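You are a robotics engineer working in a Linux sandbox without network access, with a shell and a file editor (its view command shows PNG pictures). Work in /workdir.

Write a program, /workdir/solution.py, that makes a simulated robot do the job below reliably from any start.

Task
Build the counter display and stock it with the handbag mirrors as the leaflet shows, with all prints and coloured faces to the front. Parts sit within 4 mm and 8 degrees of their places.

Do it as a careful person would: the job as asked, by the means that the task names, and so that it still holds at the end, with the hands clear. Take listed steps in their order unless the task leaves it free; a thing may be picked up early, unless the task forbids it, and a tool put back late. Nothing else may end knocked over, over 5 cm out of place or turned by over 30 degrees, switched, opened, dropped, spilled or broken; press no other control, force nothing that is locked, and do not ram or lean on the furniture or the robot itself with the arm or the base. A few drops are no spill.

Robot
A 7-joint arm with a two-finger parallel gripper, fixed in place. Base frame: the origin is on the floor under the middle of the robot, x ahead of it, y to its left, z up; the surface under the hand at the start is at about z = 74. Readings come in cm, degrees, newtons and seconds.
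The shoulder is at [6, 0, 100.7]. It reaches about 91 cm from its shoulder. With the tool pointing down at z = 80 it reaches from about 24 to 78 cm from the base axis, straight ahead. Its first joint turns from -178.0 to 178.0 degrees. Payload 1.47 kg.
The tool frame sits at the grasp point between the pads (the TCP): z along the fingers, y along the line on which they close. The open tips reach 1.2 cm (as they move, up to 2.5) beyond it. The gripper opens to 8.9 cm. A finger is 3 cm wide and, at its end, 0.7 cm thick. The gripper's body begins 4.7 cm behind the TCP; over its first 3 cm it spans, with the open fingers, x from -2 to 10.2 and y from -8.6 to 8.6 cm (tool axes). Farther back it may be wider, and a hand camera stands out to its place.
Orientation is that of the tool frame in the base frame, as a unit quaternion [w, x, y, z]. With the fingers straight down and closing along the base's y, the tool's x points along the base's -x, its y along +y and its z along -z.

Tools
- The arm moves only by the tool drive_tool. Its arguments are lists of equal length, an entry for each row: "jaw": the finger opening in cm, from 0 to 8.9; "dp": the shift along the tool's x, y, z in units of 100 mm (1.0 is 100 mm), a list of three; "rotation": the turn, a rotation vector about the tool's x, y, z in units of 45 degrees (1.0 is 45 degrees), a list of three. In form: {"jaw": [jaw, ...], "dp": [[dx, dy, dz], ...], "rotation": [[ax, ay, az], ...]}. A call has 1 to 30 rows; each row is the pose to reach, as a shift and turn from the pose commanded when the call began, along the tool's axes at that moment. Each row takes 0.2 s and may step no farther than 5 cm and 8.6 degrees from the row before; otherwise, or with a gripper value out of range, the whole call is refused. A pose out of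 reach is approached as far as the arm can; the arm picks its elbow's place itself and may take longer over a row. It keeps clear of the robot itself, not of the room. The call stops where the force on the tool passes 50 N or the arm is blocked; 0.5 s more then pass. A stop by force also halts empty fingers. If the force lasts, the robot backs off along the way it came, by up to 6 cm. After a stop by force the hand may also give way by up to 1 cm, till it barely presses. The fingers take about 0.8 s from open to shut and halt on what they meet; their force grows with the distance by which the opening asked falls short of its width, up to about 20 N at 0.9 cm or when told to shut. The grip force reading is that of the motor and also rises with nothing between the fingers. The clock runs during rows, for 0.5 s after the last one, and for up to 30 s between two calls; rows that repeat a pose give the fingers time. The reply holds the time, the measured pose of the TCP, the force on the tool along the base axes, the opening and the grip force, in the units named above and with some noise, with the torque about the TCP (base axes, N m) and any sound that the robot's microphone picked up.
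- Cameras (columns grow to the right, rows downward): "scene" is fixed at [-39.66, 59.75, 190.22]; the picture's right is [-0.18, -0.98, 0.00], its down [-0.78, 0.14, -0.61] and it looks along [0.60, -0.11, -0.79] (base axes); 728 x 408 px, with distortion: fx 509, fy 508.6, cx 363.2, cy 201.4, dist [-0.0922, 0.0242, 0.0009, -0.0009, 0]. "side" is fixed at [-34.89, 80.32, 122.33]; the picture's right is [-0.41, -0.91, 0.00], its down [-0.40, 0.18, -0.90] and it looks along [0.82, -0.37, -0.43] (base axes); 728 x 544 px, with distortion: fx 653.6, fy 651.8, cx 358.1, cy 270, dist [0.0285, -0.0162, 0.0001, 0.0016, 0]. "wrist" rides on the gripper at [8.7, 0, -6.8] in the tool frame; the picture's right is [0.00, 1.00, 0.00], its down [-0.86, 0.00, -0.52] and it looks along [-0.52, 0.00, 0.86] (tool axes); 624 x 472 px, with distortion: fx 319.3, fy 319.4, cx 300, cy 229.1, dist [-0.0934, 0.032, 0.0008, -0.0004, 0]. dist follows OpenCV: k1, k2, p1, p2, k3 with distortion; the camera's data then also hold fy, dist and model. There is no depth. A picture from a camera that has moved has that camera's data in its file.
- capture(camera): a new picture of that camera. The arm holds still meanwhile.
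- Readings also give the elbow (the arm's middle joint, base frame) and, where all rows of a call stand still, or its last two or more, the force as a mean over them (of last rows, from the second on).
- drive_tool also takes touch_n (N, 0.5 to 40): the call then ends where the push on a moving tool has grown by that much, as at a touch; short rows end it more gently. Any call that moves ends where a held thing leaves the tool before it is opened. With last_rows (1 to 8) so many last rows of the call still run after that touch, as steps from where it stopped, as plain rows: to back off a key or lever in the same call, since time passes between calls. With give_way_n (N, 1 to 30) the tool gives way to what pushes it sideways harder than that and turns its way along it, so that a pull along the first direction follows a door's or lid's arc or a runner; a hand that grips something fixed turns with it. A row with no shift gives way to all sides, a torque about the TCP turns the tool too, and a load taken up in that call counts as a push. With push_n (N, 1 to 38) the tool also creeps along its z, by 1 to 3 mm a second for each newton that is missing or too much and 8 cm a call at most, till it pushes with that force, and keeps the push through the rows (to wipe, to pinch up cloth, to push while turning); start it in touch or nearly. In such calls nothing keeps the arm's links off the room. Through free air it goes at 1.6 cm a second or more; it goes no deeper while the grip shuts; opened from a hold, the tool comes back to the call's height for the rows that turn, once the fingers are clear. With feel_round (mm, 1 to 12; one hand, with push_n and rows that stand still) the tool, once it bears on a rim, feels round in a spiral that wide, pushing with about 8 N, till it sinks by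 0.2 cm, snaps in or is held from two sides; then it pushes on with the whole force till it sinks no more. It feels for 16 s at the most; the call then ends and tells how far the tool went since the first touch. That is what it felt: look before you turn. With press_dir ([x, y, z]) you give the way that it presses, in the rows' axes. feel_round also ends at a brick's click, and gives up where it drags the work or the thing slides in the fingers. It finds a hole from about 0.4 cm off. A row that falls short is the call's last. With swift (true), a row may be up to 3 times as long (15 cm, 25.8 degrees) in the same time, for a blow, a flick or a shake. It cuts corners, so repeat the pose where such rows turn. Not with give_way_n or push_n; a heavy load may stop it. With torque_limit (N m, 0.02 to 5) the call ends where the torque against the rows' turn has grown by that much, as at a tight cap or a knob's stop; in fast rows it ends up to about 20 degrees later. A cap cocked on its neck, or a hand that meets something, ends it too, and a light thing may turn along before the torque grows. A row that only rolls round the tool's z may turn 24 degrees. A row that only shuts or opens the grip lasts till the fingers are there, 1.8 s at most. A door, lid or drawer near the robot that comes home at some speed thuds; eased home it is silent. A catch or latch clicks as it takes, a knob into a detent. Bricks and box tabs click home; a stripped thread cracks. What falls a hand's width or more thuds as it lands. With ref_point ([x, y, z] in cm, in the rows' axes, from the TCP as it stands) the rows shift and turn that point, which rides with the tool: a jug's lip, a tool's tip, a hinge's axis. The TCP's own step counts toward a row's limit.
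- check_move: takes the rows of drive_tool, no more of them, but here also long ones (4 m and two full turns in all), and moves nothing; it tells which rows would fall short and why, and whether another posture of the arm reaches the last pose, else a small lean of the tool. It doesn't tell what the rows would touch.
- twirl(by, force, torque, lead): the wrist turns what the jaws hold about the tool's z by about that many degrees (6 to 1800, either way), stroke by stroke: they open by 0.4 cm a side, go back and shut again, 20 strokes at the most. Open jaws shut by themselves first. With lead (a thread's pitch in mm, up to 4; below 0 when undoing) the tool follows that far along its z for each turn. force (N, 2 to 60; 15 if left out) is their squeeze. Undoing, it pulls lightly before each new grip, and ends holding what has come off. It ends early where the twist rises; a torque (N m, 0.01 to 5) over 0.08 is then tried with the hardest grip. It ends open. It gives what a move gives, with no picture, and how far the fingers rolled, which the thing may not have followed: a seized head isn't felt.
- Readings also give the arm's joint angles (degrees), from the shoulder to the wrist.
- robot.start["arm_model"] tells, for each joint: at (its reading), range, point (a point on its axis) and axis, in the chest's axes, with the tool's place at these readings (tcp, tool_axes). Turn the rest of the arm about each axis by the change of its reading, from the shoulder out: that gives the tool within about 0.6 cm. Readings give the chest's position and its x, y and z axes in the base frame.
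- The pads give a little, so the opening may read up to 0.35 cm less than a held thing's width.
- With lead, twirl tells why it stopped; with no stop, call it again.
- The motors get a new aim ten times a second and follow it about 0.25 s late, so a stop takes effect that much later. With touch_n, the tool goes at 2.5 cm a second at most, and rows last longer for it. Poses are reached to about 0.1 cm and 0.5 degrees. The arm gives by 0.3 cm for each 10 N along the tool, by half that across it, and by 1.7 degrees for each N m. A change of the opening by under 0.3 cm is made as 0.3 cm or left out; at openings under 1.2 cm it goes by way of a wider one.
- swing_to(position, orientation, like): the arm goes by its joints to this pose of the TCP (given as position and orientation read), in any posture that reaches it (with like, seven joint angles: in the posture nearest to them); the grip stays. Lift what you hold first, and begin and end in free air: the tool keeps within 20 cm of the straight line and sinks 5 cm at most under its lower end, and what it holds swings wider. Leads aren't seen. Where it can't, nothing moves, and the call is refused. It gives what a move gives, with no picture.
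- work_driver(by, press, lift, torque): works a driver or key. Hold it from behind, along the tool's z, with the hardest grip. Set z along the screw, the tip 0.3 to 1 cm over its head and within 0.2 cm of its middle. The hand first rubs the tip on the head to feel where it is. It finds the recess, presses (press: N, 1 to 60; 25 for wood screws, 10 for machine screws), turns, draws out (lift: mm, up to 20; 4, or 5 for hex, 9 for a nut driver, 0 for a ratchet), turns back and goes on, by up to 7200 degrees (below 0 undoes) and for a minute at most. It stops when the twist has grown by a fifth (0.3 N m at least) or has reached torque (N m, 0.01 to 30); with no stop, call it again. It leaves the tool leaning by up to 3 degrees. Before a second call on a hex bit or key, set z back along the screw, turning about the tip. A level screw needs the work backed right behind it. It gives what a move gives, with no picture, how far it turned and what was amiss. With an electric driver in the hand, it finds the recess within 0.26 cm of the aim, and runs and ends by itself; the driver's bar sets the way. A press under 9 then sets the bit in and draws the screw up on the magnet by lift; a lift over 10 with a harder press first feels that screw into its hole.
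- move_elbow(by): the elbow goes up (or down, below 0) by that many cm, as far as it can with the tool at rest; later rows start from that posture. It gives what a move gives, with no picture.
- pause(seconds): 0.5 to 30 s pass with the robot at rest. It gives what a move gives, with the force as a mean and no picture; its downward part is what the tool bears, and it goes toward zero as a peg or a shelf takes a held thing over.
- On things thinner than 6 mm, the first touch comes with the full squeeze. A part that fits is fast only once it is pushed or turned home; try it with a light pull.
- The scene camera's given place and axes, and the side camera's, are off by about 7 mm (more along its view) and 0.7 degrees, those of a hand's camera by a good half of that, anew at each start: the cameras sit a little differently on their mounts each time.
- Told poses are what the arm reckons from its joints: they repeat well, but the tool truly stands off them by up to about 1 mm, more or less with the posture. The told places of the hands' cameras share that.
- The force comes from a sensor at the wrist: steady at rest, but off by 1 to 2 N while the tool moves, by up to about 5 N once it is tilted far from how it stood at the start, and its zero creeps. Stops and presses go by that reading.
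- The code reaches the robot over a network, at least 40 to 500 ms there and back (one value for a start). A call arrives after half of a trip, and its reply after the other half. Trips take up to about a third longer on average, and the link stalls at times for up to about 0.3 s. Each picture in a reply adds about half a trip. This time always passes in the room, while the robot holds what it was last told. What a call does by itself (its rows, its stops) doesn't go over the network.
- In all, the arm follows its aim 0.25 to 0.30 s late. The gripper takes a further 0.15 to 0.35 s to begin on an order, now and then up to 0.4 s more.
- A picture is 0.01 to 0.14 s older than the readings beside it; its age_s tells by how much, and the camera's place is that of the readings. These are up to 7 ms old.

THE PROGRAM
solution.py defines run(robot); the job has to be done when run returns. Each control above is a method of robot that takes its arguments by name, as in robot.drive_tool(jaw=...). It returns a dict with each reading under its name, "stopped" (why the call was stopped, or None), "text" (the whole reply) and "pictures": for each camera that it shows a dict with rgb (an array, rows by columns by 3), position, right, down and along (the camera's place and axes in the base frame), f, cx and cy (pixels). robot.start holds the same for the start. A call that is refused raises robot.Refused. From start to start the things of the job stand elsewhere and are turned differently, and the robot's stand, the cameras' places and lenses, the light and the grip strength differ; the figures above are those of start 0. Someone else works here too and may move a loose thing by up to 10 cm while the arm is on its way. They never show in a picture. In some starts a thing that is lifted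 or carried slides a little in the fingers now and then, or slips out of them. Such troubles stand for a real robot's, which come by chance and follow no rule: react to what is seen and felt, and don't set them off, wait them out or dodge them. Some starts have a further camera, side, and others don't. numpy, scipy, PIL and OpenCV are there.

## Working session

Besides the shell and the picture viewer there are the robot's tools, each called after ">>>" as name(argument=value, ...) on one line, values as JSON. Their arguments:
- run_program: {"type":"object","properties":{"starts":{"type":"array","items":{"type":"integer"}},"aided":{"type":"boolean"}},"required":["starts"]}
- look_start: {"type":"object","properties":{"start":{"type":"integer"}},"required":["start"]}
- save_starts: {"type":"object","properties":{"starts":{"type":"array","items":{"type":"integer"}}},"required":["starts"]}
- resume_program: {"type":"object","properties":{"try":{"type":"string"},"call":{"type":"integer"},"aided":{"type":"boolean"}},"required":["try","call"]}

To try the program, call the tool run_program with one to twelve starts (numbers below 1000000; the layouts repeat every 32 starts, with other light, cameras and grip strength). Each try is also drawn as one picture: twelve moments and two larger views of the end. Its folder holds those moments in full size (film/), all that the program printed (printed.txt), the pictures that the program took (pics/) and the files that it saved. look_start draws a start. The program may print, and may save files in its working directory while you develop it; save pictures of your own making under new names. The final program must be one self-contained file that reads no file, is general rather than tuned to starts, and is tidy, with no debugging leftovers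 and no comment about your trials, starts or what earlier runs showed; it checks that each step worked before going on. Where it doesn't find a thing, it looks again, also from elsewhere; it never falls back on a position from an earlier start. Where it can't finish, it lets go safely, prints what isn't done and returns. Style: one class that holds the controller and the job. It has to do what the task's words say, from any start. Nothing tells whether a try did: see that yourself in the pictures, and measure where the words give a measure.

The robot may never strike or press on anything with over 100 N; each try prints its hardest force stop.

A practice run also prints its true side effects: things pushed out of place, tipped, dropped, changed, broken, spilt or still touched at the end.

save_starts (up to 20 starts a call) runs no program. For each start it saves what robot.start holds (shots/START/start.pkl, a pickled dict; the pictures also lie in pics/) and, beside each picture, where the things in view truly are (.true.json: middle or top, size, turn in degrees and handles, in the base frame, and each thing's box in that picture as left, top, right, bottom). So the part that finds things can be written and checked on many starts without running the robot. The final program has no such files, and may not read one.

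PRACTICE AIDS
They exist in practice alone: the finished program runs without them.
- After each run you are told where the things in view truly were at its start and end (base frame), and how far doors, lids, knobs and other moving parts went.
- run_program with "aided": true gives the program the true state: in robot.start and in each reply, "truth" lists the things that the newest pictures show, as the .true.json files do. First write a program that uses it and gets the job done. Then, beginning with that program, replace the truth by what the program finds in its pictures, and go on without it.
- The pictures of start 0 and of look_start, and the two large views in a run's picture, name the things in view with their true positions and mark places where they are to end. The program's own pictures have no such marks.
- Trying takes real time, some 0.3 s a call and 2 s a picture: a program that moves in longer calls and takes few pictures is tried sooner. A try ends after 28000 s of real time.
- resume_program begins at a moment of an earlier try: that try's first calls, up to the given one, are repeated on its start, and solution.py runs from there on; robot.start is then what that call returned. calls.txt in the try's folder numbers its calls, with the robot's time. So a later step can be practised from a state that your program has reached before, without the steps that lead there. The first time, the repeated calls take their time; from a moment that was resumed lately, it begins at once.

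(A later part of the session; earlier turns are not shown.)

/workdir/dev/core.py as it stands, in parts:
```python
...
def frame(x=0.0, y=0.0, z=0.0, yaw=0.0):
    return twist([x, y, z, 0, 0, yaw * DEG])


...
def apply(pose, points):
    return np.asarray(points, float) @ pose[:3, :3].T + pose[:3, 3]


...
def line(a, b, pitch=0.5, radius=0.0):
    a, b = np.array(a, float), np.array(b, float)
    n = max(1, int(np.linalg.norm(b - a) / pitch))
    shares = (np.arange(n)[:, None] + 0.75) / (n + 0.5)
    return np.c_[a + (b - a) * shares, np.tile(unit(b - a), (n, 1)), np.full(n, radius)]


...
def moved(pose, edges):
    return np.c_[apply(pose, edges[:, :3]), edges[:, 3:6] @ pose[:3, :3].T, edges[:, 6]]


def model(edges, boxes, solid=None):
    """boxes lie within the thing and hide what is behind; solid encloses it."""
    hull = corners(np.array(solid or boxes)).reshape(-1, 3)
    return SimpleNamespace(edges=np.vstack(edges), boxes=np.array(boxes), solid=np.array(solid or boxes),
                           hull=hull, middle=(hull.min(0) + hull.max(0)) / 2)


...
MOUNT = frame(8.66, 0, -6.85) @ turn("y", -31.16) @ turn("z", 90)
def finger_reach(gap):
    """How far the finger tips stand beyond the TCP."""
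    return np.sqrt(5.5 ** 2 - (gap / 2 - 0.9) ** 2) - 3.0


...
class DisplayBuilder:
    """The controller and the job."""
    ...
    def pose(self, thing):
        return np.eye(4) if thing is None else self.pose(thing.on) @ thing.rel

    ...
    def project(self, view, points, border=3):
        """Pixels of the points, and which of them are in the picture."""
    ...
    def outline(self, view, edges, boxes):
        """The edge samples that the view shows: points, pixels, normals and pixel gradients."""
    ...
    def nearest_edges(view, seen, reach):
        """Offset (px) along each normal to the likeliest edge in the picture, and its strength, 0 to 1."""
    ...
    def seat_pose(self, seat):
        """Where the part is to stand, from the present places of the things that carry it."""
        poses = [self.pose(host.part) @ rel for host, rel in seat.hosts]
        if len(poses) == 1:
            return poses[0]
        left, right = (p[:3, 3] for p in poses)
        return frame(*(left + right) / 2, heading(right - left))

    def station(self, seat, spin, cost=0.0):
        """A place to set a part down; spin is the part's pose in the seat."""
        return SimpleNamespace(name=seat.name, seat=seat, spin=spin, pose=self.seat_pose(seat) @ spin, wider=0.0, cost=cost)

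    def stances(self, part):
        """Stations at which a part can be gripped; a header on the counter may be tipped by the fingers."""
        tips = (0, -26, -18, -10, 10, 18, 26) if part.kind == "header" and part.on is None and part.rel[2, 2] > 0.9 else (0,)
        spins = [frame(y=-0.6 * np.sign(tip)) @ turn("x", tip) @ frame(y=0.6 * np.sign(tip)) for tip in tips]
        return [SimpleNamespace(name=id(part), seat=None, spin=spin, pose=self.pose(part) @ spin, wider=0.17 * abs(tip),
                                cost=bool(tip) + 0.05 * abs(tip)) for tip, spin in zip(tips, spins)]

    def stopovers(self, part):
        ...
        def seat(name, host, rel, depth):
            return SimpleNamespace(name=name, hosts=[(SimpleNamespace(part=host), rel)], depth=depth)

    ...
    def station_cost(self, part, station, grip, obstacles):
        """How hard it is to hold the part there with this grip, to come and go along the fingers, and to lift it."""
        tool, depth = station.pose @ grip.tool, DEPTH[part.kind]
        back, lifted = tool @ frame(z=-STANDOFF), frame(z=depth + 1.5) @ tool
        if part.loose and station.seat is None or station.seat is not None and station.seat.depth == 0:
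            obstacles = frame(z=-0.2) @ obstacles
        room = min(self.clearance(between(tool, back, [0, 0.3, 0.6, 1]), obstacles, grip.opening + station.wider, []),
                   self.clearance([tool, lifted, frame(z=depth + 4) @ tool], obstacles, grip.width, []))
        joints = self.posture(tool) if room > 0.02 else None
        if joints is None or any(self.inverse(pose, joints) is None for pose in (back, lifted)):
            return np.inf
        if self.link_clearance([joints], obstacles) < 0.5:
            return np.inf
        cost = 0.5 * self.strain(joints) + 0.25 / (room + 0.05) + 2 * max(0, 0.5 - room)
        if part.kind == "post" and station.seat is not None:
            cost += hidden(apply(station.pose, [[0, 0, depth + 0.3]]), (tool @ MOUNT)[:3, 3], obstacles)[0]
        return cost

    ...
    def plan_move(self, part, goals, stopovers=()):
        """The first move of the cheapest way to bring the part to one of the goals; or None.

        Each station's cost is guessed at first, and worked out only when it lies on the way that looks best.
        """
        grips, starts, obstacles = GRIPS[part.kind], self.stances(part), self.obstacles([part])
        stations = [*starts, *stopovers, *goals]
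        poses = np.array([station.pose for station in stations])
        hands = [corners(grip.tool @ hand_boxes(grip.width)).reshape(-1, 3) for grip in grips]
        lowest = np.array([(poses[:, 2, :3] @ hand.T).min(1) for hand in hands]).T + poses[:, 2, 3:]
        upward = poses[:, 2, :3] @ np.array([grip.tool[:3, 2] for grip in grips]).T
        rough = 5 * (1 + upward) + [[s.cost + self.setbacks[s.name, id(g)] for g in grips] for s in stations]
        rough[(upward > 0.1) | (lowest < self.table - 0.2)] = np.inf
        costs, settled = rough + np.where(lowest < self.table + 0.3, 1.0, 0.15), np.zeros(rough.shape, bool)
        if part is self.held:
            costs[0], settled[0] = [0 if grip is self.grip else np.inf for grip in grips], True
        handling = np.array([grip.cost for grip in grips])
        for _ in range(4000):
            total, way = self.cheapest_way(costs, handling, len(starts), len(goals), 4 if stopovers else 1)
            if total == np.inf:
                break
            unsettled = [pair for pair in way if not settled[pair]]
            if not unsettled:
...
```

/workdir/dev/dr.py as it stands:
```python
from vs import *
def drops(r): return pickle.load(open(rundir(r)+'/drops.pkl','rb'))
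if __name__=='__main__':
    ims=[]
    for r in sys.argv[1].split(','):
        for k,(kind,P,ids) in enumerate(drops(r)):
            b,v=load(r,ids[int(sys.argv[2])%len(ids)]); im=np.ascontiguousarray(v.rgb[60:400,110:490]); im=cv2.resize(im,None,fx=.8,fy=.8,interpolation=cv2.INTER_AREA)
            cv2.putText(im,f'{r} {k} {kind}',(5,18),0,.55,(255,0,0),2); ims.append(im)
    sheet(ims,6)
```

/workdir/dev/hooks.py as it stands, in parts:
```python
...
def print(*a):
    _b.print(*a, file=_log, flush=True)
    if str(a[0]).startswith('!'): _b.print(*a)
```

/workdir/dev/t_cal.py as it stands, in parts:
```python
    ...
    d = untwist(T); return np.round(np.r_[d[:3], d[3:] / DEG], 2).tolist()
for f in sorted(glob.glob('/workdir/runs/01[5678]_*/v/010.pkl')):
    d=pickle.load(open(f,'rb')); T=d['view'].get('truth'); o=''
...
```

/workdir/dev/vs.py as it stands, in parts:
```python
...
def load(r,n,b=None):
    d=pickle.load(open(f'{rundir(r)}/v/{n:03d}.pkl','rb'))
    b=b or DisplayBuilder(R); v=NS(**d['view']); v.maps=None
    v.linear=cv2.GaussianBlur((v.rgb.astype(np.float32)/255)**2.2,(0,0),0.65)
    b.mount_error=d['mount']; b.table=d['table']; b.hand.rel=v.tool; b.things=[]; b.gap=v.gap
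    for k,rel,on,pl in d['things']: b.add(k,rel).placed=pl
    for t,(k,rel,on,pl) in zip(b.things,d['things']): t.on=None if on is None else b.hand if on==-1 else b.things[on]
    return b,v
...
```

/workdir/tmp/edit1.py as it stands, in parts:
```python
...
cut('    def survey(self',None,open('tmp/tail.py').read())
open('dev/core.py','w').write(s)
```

View /workdir/tmp/a.png

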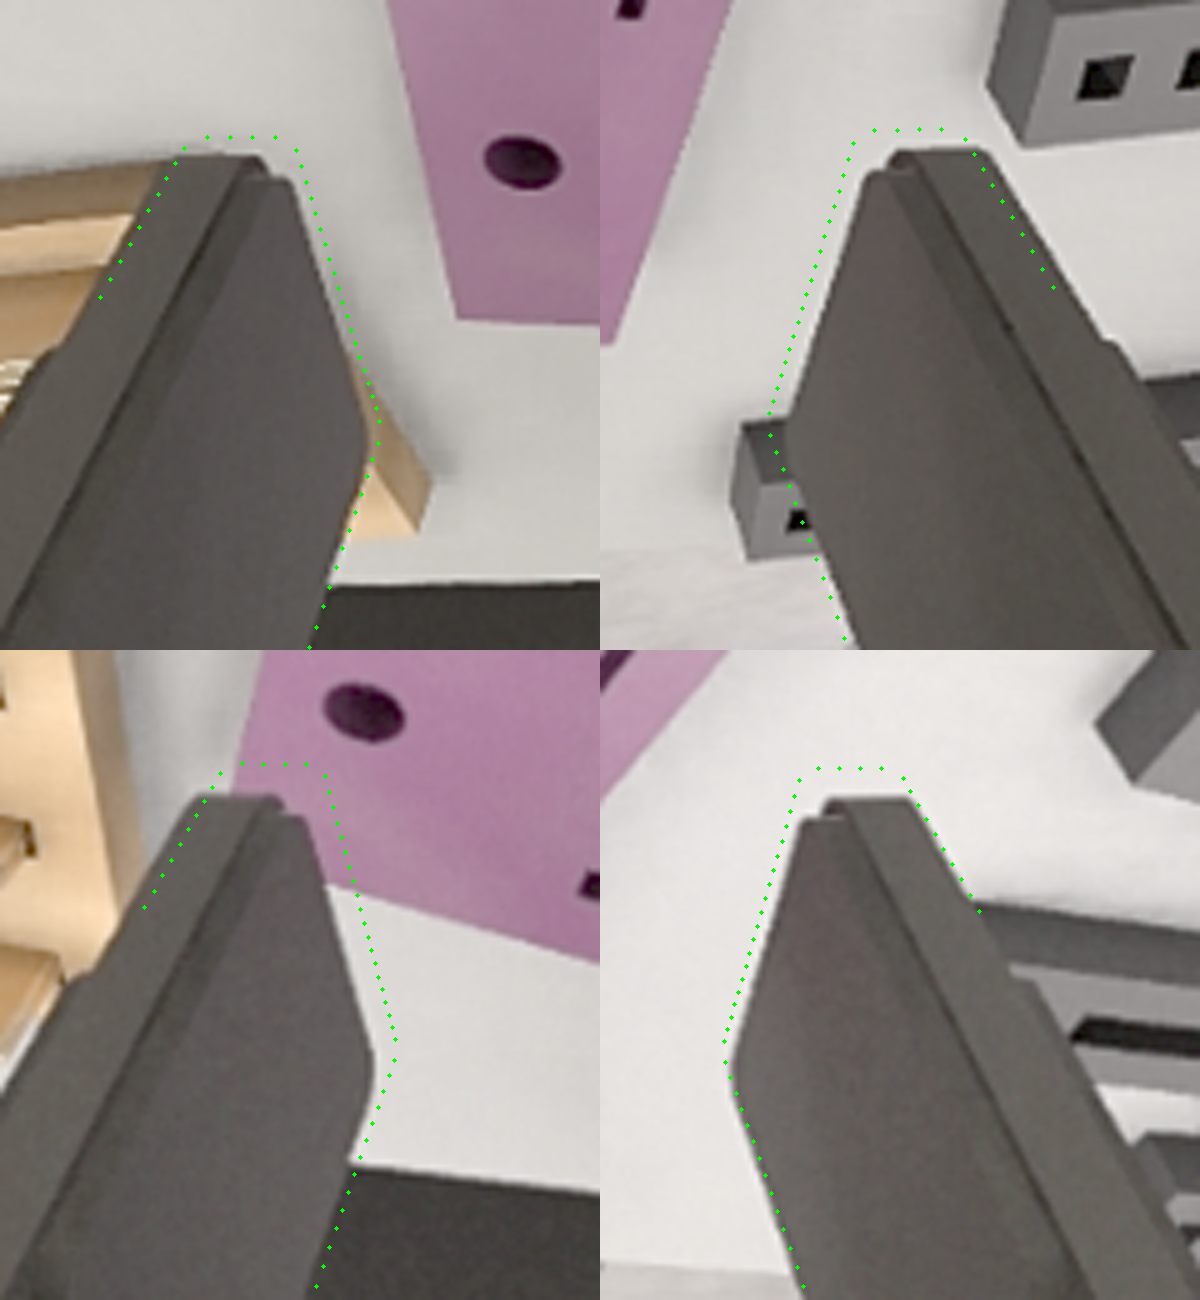

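```bash
cd /workdir/dev && cat > t_fin2.py <<'E'
from vs import *
from scipy.optimize import least_squares
import os
def edges(p,gap=8.89):
    a,b,c,d,e0,e1=p; tip=finger_reach(gap); pad=gap/2; L=[]
    for s in (-1,1):
        L+=[line((-1.05,s*pad,tip-a),(1.05,s*pad,tip-a),.2), line((-b,s*pad,tip-3.0),(-b,s*pad,tip-.6),.2),
            line((1.5,s*(pad+.3),tip-c),(1.5,s*(pad+.62),tip-c),.06), line((1.5,s*(pad+d),tip-1.3),(1.5,s*(pad+d),tip-.35),.15),
            line((1.5,s*(pad+e0),tip-1.9),(1.5,s*(pad+e1),tip-3.0),.2)]
    return np.vstack(L), np.concatenate([[k%5]*len(l) for k,l in enumerate(L)])
runs=[f.split('/')[3] for f in sorted(glob.glob('/workdir/runs/01[5678]_*/v/010.pkl'))]
D=[]
for r in runs:
    r=r.replace('start',''); b=DisplayBuilder(R); V=[load(r,n,b)[1] for n in range(10)]; load(r,10,b)
    v=V[0]; v.rgb=np.mean([u.rgb for u in V],0).astype(np.uint8); v.linear=np.mean([u.linear for u in V],0); v.tool=np.eye(4); v.told=MOUNT; b.things=[]; b.hand.rel=v.tool
    D.append((r,b,v))
p=np.array([.12,1.4,.08,.74,.85,.85]); T=np.zeros((len(D),3))
for it,reach in enumerate((8,6,4,3,2,2)):
    obs=[]
    for (r,b,v),t in zip(D,T):
        E,k=edges(p,v.gap); s=b.outline(v,moved(frame(*t),E),[]); assert len(s.points)==len(E)
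        off,st=b.nearest_edges(v,s,reach); obs.append((s.pixels+s.normals*off[:,None],s.normals,st))
    def res(x):
        o=[]
        for (r,b,v),t,(px,n,st) in zip(D,x[6:].reshape(-1,3),obs):
            o.append(((b.project(v,edges(x[:6],v.gap)[0][:,:3]+t)[0]-px)*n).sum(1)*st/.3)
        return np.r_[np.concatenate(o),x[6:]/.3]
    x=least_squares(res,np.r_[p,T.ravel()],loss='soft_l1',max_nfev=6).x; p=x[:6]; T=x[6:].reshape(-1,3)
    rr=res(x)[:-T.size].reshape(len(D),-1)*.3
    print(p.round(3),T.mean(0).round(3),np.median(T,0).round(3),T.std(0).round(3),[round(float(np.sqrt((rr[:,k==j]**2).mean())),2) for j in range(5)],flush=True)
print(rr.mean(0).round(1))
for (r,b,v),t in zip(D,T): print(r,t.round(2),round(b.table,2),v.gap,v.focal)
E
timeout 550 python3 t_fin2.py
```

```text
[0.195 1.431 0.159 0.787 0.886 0.896] [-0.002  0.008 -0.005] [-0.005  0.01   0.004] [0.029 0.026 0.053] [0.45, 0.35, 0.97, 0.39, 1.0]
[0.212 1.442 0.201 0.786 0.885 0.893] [-0.004  0.01  -0.007] [-0.01   0.014 -0.003] [0.025 0.03  0.052] [0.23, 0.13, 0.36, 0.25, 0.87]
[0.217 1.314 0.062 0.879 0.981 0.987] [-0.132  0.011  0.   ] [-0.138  0.014  0.001] [0.025 0.03  0.055] [0.19, 0.11, 0.3, 0.34, 0.74]
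[0.217 1.32  0.069 0.875 0.976 0.983] [-0.126  0.011 -0.   ] [-0.132  0.013  0.001] [0.025 0.03  0.054] [0.19, 0.11, 0.3, 0.34, 0.75]
[0.217 1.329 0.079 0.868 0.969 0.977] [-0.117  0.011 -0.   ] [-0.123  0.013  0.002] [0.025 0.03  0.055] [0.18, 0.11, 0.3, 0.33, 0.75]
[0.217 1.346 0.097 0.856 0.958 0.965] [-0.101  0.011 -0.   ] [-0.107  0.013  0.002] [0.025 0.03  0.054] [0.18, 0.11, 0.3, 0.31, 0.74]
[ 0.   0.  -0.  -0.  -0.  -0.  -0.1 -0.1 -0.1 -0.1 -0.   0.  -0.  -0.
  0.  -0.  -0.  -0.  -0.  -0.  -0.  -0.  -0.  -0.  -0.   0.   0.1  0.1
  0.1  0.1  0.1  0.1 -0.  -0.1 -0.1 -0.  -0.  -0.1 -0.  -0.1 -0.  -0.
 -0.  -0.  -0.  -0.  -0.  -0.  -0.  -0.  -0.   0.   0.  -0.   0.  -0.
  0.   0.  -0.1 -0.   0.   0.   0.   0.   0.   0.   0.   0.1  0.1 -0.2
 -0.2 -0.2 -0.2 -0.1]
015_0 [-0.1  -0.    0.03] 74.06 8.89 [319.3 319.4]
015_2 [-0.11  0.03  0.1 ] 74.0 8.89 [319.3 319.4]
015_4 [-0.07  0.06 -0.06] 74.13 8.87 [319.3 319.4]
015_5 [-0.11  0.03 -0.1 ] 74.11 8.87 [319.3 319.4]
015_7 [-0.07  0.05  0.04] 74.04 8.89 [319.3 319.4]
015_8 [-0.11  0.03  0.13] 73.95 8.9 [319.3 319.4]
016_33 [-0.05 -0.    0.02] 74.07 8.87 [319.3 319.4]
016_34 [-0.12 -0.06 -0.01] 74.02 8.88 [319.3 319.4]
016_35 [-0.12 -0.   -0.11] 74.14 8.88 [319.3 319.4]
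016_36 [-0.08  0.02 -0.02] 74.07 8.87 [319.3 319.4]
016_37 [-0.12  0.03  0.03] 74.05 8.89 [319.3 319.4]
016_38 [-0.11  0.    0.01] 74.05 8.88 [319.3 319.4]
016_39 [-0.11 -0.02 -0.02] 74.06 8.88 [319.3 319.4]
017_32 [-0.07 -0.03  0.  ] 74.13 8.89 [319.3 319.4]
017_33 [-0.06 -0.01  0.04] 74.05 8.87 [319.3 319.4]
017_36 [-0.07  0.02 -0.02] 74.06 8.87 [319.3 319.4]
017_40 [-0.07  0.01  0.03] 74.04 8.88 [319.3 319.4]
017_41 [-0.11  0.01 -0.02] 74.03 8.88 [319.3 319.4]
017_42 [-0.1   0.03  0.03] 74.03 8.88 [319.3 319.4]
017_50 [-0.1   0.04 -0.  ] 74.06 8.88 [319.3 319.4]
017_51 [-0.08  0.02  0.03] 74.01 8.87 [319.3 319.4]
017_56 [-0.15 -0.01 -0.08] 74.06 8.88 [319.3 319.4]
017_58 [-0.12  0.03  0.07] 73.98 8.89 [319.3 319.4]
017_60 [-0.13  0.01 -0.02] 74.03 8.88 [319.3 319.4]
017_61 [-0.12 -0.01 -0.07] 74.08 8.88 [319.3 319.4]
018_10 [-0.11 -0.03  0.04] 74.05 8.89 [319.3 319.4]
018_12 [-0.1   0.07  0.  ] 74.04 8.88 [319.3 319.4]
018_13 [-0.07  0.01  0.01] 74.08 8.87 [319.3 319.4]
018_14 [-0.13 -0.06 -0.05] 74.35 8.88 [319.3 319.4]
018_15 [-0.13  0.04 -0.07] 74.03 8.88 [319.3 319.4]
018_17 [-0.1   0.04  0.03] 74.07 8.88 [319.3 319.4]
```

```bash
cd /workdir && python3 - <<'E'
s=open('dev/core.py').read()
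def rep(a,b):
    global s
    assert s.count(a)==1,a
    s=s.replace(a,b)
rep('''        if part.loose and station.seat is None or station.seat is not None and station.seat.depth == 0:
            obstacles = frame(z=-0.2) @ obstacles
''','''        obstacles = frame(z=-station.give) @ obstacles
''')
rep('''    def station(self, seat, spin, cost=0.0):
        """A place to set a part down; spin is the part's pose in the seat."""
        return SimpleNamespace(name=seat.name, seat=seat, spin=spin, pose=self.seat_pose(seat) @ spin, wider=0.0, cost=cost)
''','''    def station(self, seat, spin, cost=0.0):
        """A place to set a part down; spin is the part's pose in the seat, give is how far the tips may seem to sink in."""
        return SimpleNamespace(name=seat.name, seat=seat, spin=spin, pose=self.seat_pose(seat) @ spin, wider=0.0, cost=cost,
                               give=0.0 if seat.depth else 0.2)
''')
rep('''        return [SimpleNamespace(name=id(part), seat=None, spin=spin, pose=self.pose(part) @ spin, wider=0.17 * abs(tip),
                                cost=bool(tip) + 0.05 * abs(tip)) for tip, spin in zip(tips, spins)]
''','''        give = part.loose * (0.2 + max(0, self.table - apply(self.pose(part), part.model.hull)[:, 2].min()))
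        return [SimpleNamespace(name=id(part), seat=None, spin=spin, pose=self.pose(part) @ spin, wider=0.17 * abs(tip),
                                cost=bool(tip) + 0.05 * abs(tip), give=give) for tip, spin in zip(tips, spins)]
''')
rep('''        lowest = np.array([(poses[:, 2, :3] @ hand.T).min(1) for hand in hands]).T + poses[:, 2, 3:]
''','''        lowest = np.array([(poses[:, 2, :3] @ hand.T).min(1) for hand in hands]).T + [[s.pose[2, 3] + s.give] for s in stations]
''')
rep('''        rough[(upward > 0.1) | (lowest < self.table - 0.2)] = np.inf
        costs, settled = rough + np.where(lowest < self.table + 0.3, 1.0, 0.15), np.zeros(rough.shape, bool)
''','''        rough[(upward > 0.1) | (lowest < self.table)] = np.inf
        costs, settled = rough + np.where(lowest < self.table + 0.4, 1.0, 0.15), np.zeros(rough.shape, bool)
''')
open('dev/core.py','w').write(s)
E
cd dev && export OMP_NUM_THREADS=1 OPENBLAS_NUM_THREADS=1 && (python3 t_drop2.py 18_10,18_12 14 da > ../tmp/p1.txt 2>&1 & python3 t_drop2.py 18_15,18_17 14 dc > ../tmp/p2.txt 2>&1; wait; cat ../tmp/p1.txt ../tmp/p2.txt | grep -v "step\|header")
```

```text
18_10 0 yellow share 0.44 0.45 n 310 off 2.18 tilt 40 vs 89 fz 0.8 15s F144[-0.63  0.36 -1.22]
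18_10 1 side share 0.89 0.89 n 720 off 0.14 tilt 0 vs 0 fz -0.0 20s
18_10 2 ticket share 0.94 0.95 n 624 off 0.09 tilt 90 vs 90 fz -1.0 18s B144[ 0.72 -0.07 -0.05]
18_10 3 pink share 0.75 0.74 n 434 off 0.10 tilt 90 vs 90 fz 1.0 17s F144[0.48 0.29 0.11]
18_10 4 post share 0.45 0.42 n 241 off 9.55 tilt 0 vs 88 fz -0.7 19s
18_10 6 blue share 0.80 0.81 n 432 off 0.13 tilt 38 vs 39 fz 0.6 17s F144[-0.34 -1.18  0.55]
18_10 8 side share 0.83 0.83 n 753 off 0.12 tilt 0 vs 0 fz -0.0 20s
18_10 9 post share 0.84 0.84 n 474 off 0.06 tilt 0 vs 0 fz -0.0 20s
18_10 11 pink share 0.69 0.62 n 454 off 0.16 tilt 90 vs 100 fz 1.0 16s F144[0.47 0.32 0.13]
18_10 12 yellow share 0.48 0.51 n 503 off 0.07 tilt 55 vs 72 fz 0.9 16s F144[ 0.07  0.11 -1.55]
18_10 13 blue share 0.82 0.82 n 444 off 0.15 tilt 99 vs 96 fz 1.0 15s F144[-0.25 -1.55  0.66]
18_12 0 yellow share 0.86 0.88 n 386 off 0.07 tilt 90 vs 91 fz -1.0 15s B144[-0.03  0.23 -0.51]
18_12 1 side share 0.83 0.83 n 821 off 0.14 tilt 0 vs 0 fz -0.0 19s
18_12 2 ticket share 0.88 0.87 n 607 off 0.24 tilt 1 vs 8 fz -0.1 15s F36[-1.29  1.42 -0.42] B36[-1.63  0.51 -0.48]
18_12 3 pink share 0.58 0.61 n 386 off 7.75 tilt 0 vs 73 fz -0.9 14s B144[-0.5   0.37 -0.68]
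18_12 4 post share 0.37 0.38 n 345 off 5.63 tilt 0 vs 172 fz 0.1 17s
18_12 5 blue share 0.56 0.70 n 347 off 0.11 tilt 63 vs 68 fz -0.9 15s B144[-0.44  0.36 -0.66]
18_12 7 side share 0.82 0.82 n 785 off 0.16 tilt 6 vs 6 fz -0.1 18s
18_12 8 pink share 0.65 0.72 n 395 off 0.24 tilt 66 vs 70 fz -0.9 14s B144[-0.38  0.33 -0.62]
18_12 9 yellow share 0.82 0.83 n 511 off 8.47 tilt 63 vs 25 fz 0.4 14s F108[-0.57  0.46 -1.91]
18_12 10 blue share 0.63 0.64 n 362 off 0.29 tilt 67 vs 78 fz -1.0 14s B144[-0.45  0.33 -0.62]
18_15 0 yellow share 0.81 0.83 n 402 off 0.14 tilt 90 vs 91 fz -1.0 15s B144[ 0.07  0.24 -0.51]
18_15 1 side share 0.59 0.79 n 784 off 0.18 tilt 6 vs 6 fz -0.1 19s
18_15 2 ticket share 0.86 0.87 n 648 off 0.44 tilt 22 vs 12 fz -0.2 18s F36[-1.95  0.8  -0.71] B72[-0.49  0.31 -0.29]
18_15 3 pink share 0.71 0.72 n 444 off 0.20 tilt 90 vs 91 fz 1.0 17s F144[0.61 0.46 0.08]
18_15 4 post share 0.71 0.70 n 477 off 0.05 tilt 0 vs 0 fz 0.0 20s
18_15 6 blue share 0.24 0.58 n 378 off 0.14 tilt 0 vs 1 fz -0.0 17s F72[-1.41  0.22 -0.17] B36[-1.64  0.87 -1.16]
18_15 8 side share 0.75 0.74 n 899 off 0.19 tilt 0 vs 0 fz 0.0 20s
18_15 9 post share 0.77 0.78 n 247 off 3.04 tilt 29 vs 151 fz 0.4 19s
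18_15 11 pink share 0.59 0.56 n 307 off 0.11 tilt 82 vs 77 fz -1.0 16s B136[-0.1   0.25 -0.46]
18_15 12 yellow share 0.61 0.62 n 268 off 0.20 tilt 84 vs 85 fz -1.0 16s B138[ 0.31  0.21 -0.41]
18_15 13 blue share 0.78 0.78 n 439 off 0.22 tilt 100 vs 99 fz 1.0 15s F144[-0.19 -1.3   0.58]
18_17 0 yellow share 0.57 0.62 n 324 off 2.20 tilt 0 vs 10 fz -0.1 16s F10[-1.31  0.62 -1.1 ] B13[-1.9   0.75 -1.04]
18_17 1 side share 0.73 0.73 n 708 off 0.26 tilt 90 vs 90 fz 1.0 21s
18_17 2 ticket share 0.49 0.51 n 555 off 7.93 tilt 90 vs 99 fz -1.0 17s B144[-0.19  0.   -0.01]
18_17 3 pink share 0.59 0.71 n 403 off 0.14 tilt 64 vs 66 fz -0.9 14s B144[-0.6   0.39 -0.68]
18_17 4 post share 0.21 0.31 n 323 off 6.12 tilt 0 vs 176 fz 0.0 17s
18_17 6 blue share 0.70 0.71 n 361 off 0.14 tilt 63 vs 65 fz -0.9 13s B144[-0.45  0.4  -0.68]
18_17 8 side share 0.75 0.75 n 668 off 0.24 tilt 90 vs 90 fz 1.0 18s
18_17 9 post share 0.81 0.81 n 539 off 0.15 tilt 0 vs 0 fz -0.0 17s
18_17 11 pink share 0.76 0.76 n 399 off 6.97 tilt 64 vs 67 fz -0.9 14s B144[-0.57  0.4  -0.69]
18_17 12 yellow share 0.84 0.85 n 470 off 0.15 tilt 90 vs 92 fz -1.0 14s B144[ 0.77  0.15 -0.39]
18_17 13 blue share 0.67 0.82 n 266 off 0.15 tilt 90 vs 88 fz -1.0 13s B70[ 0.42  0.14 -0.26]
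```

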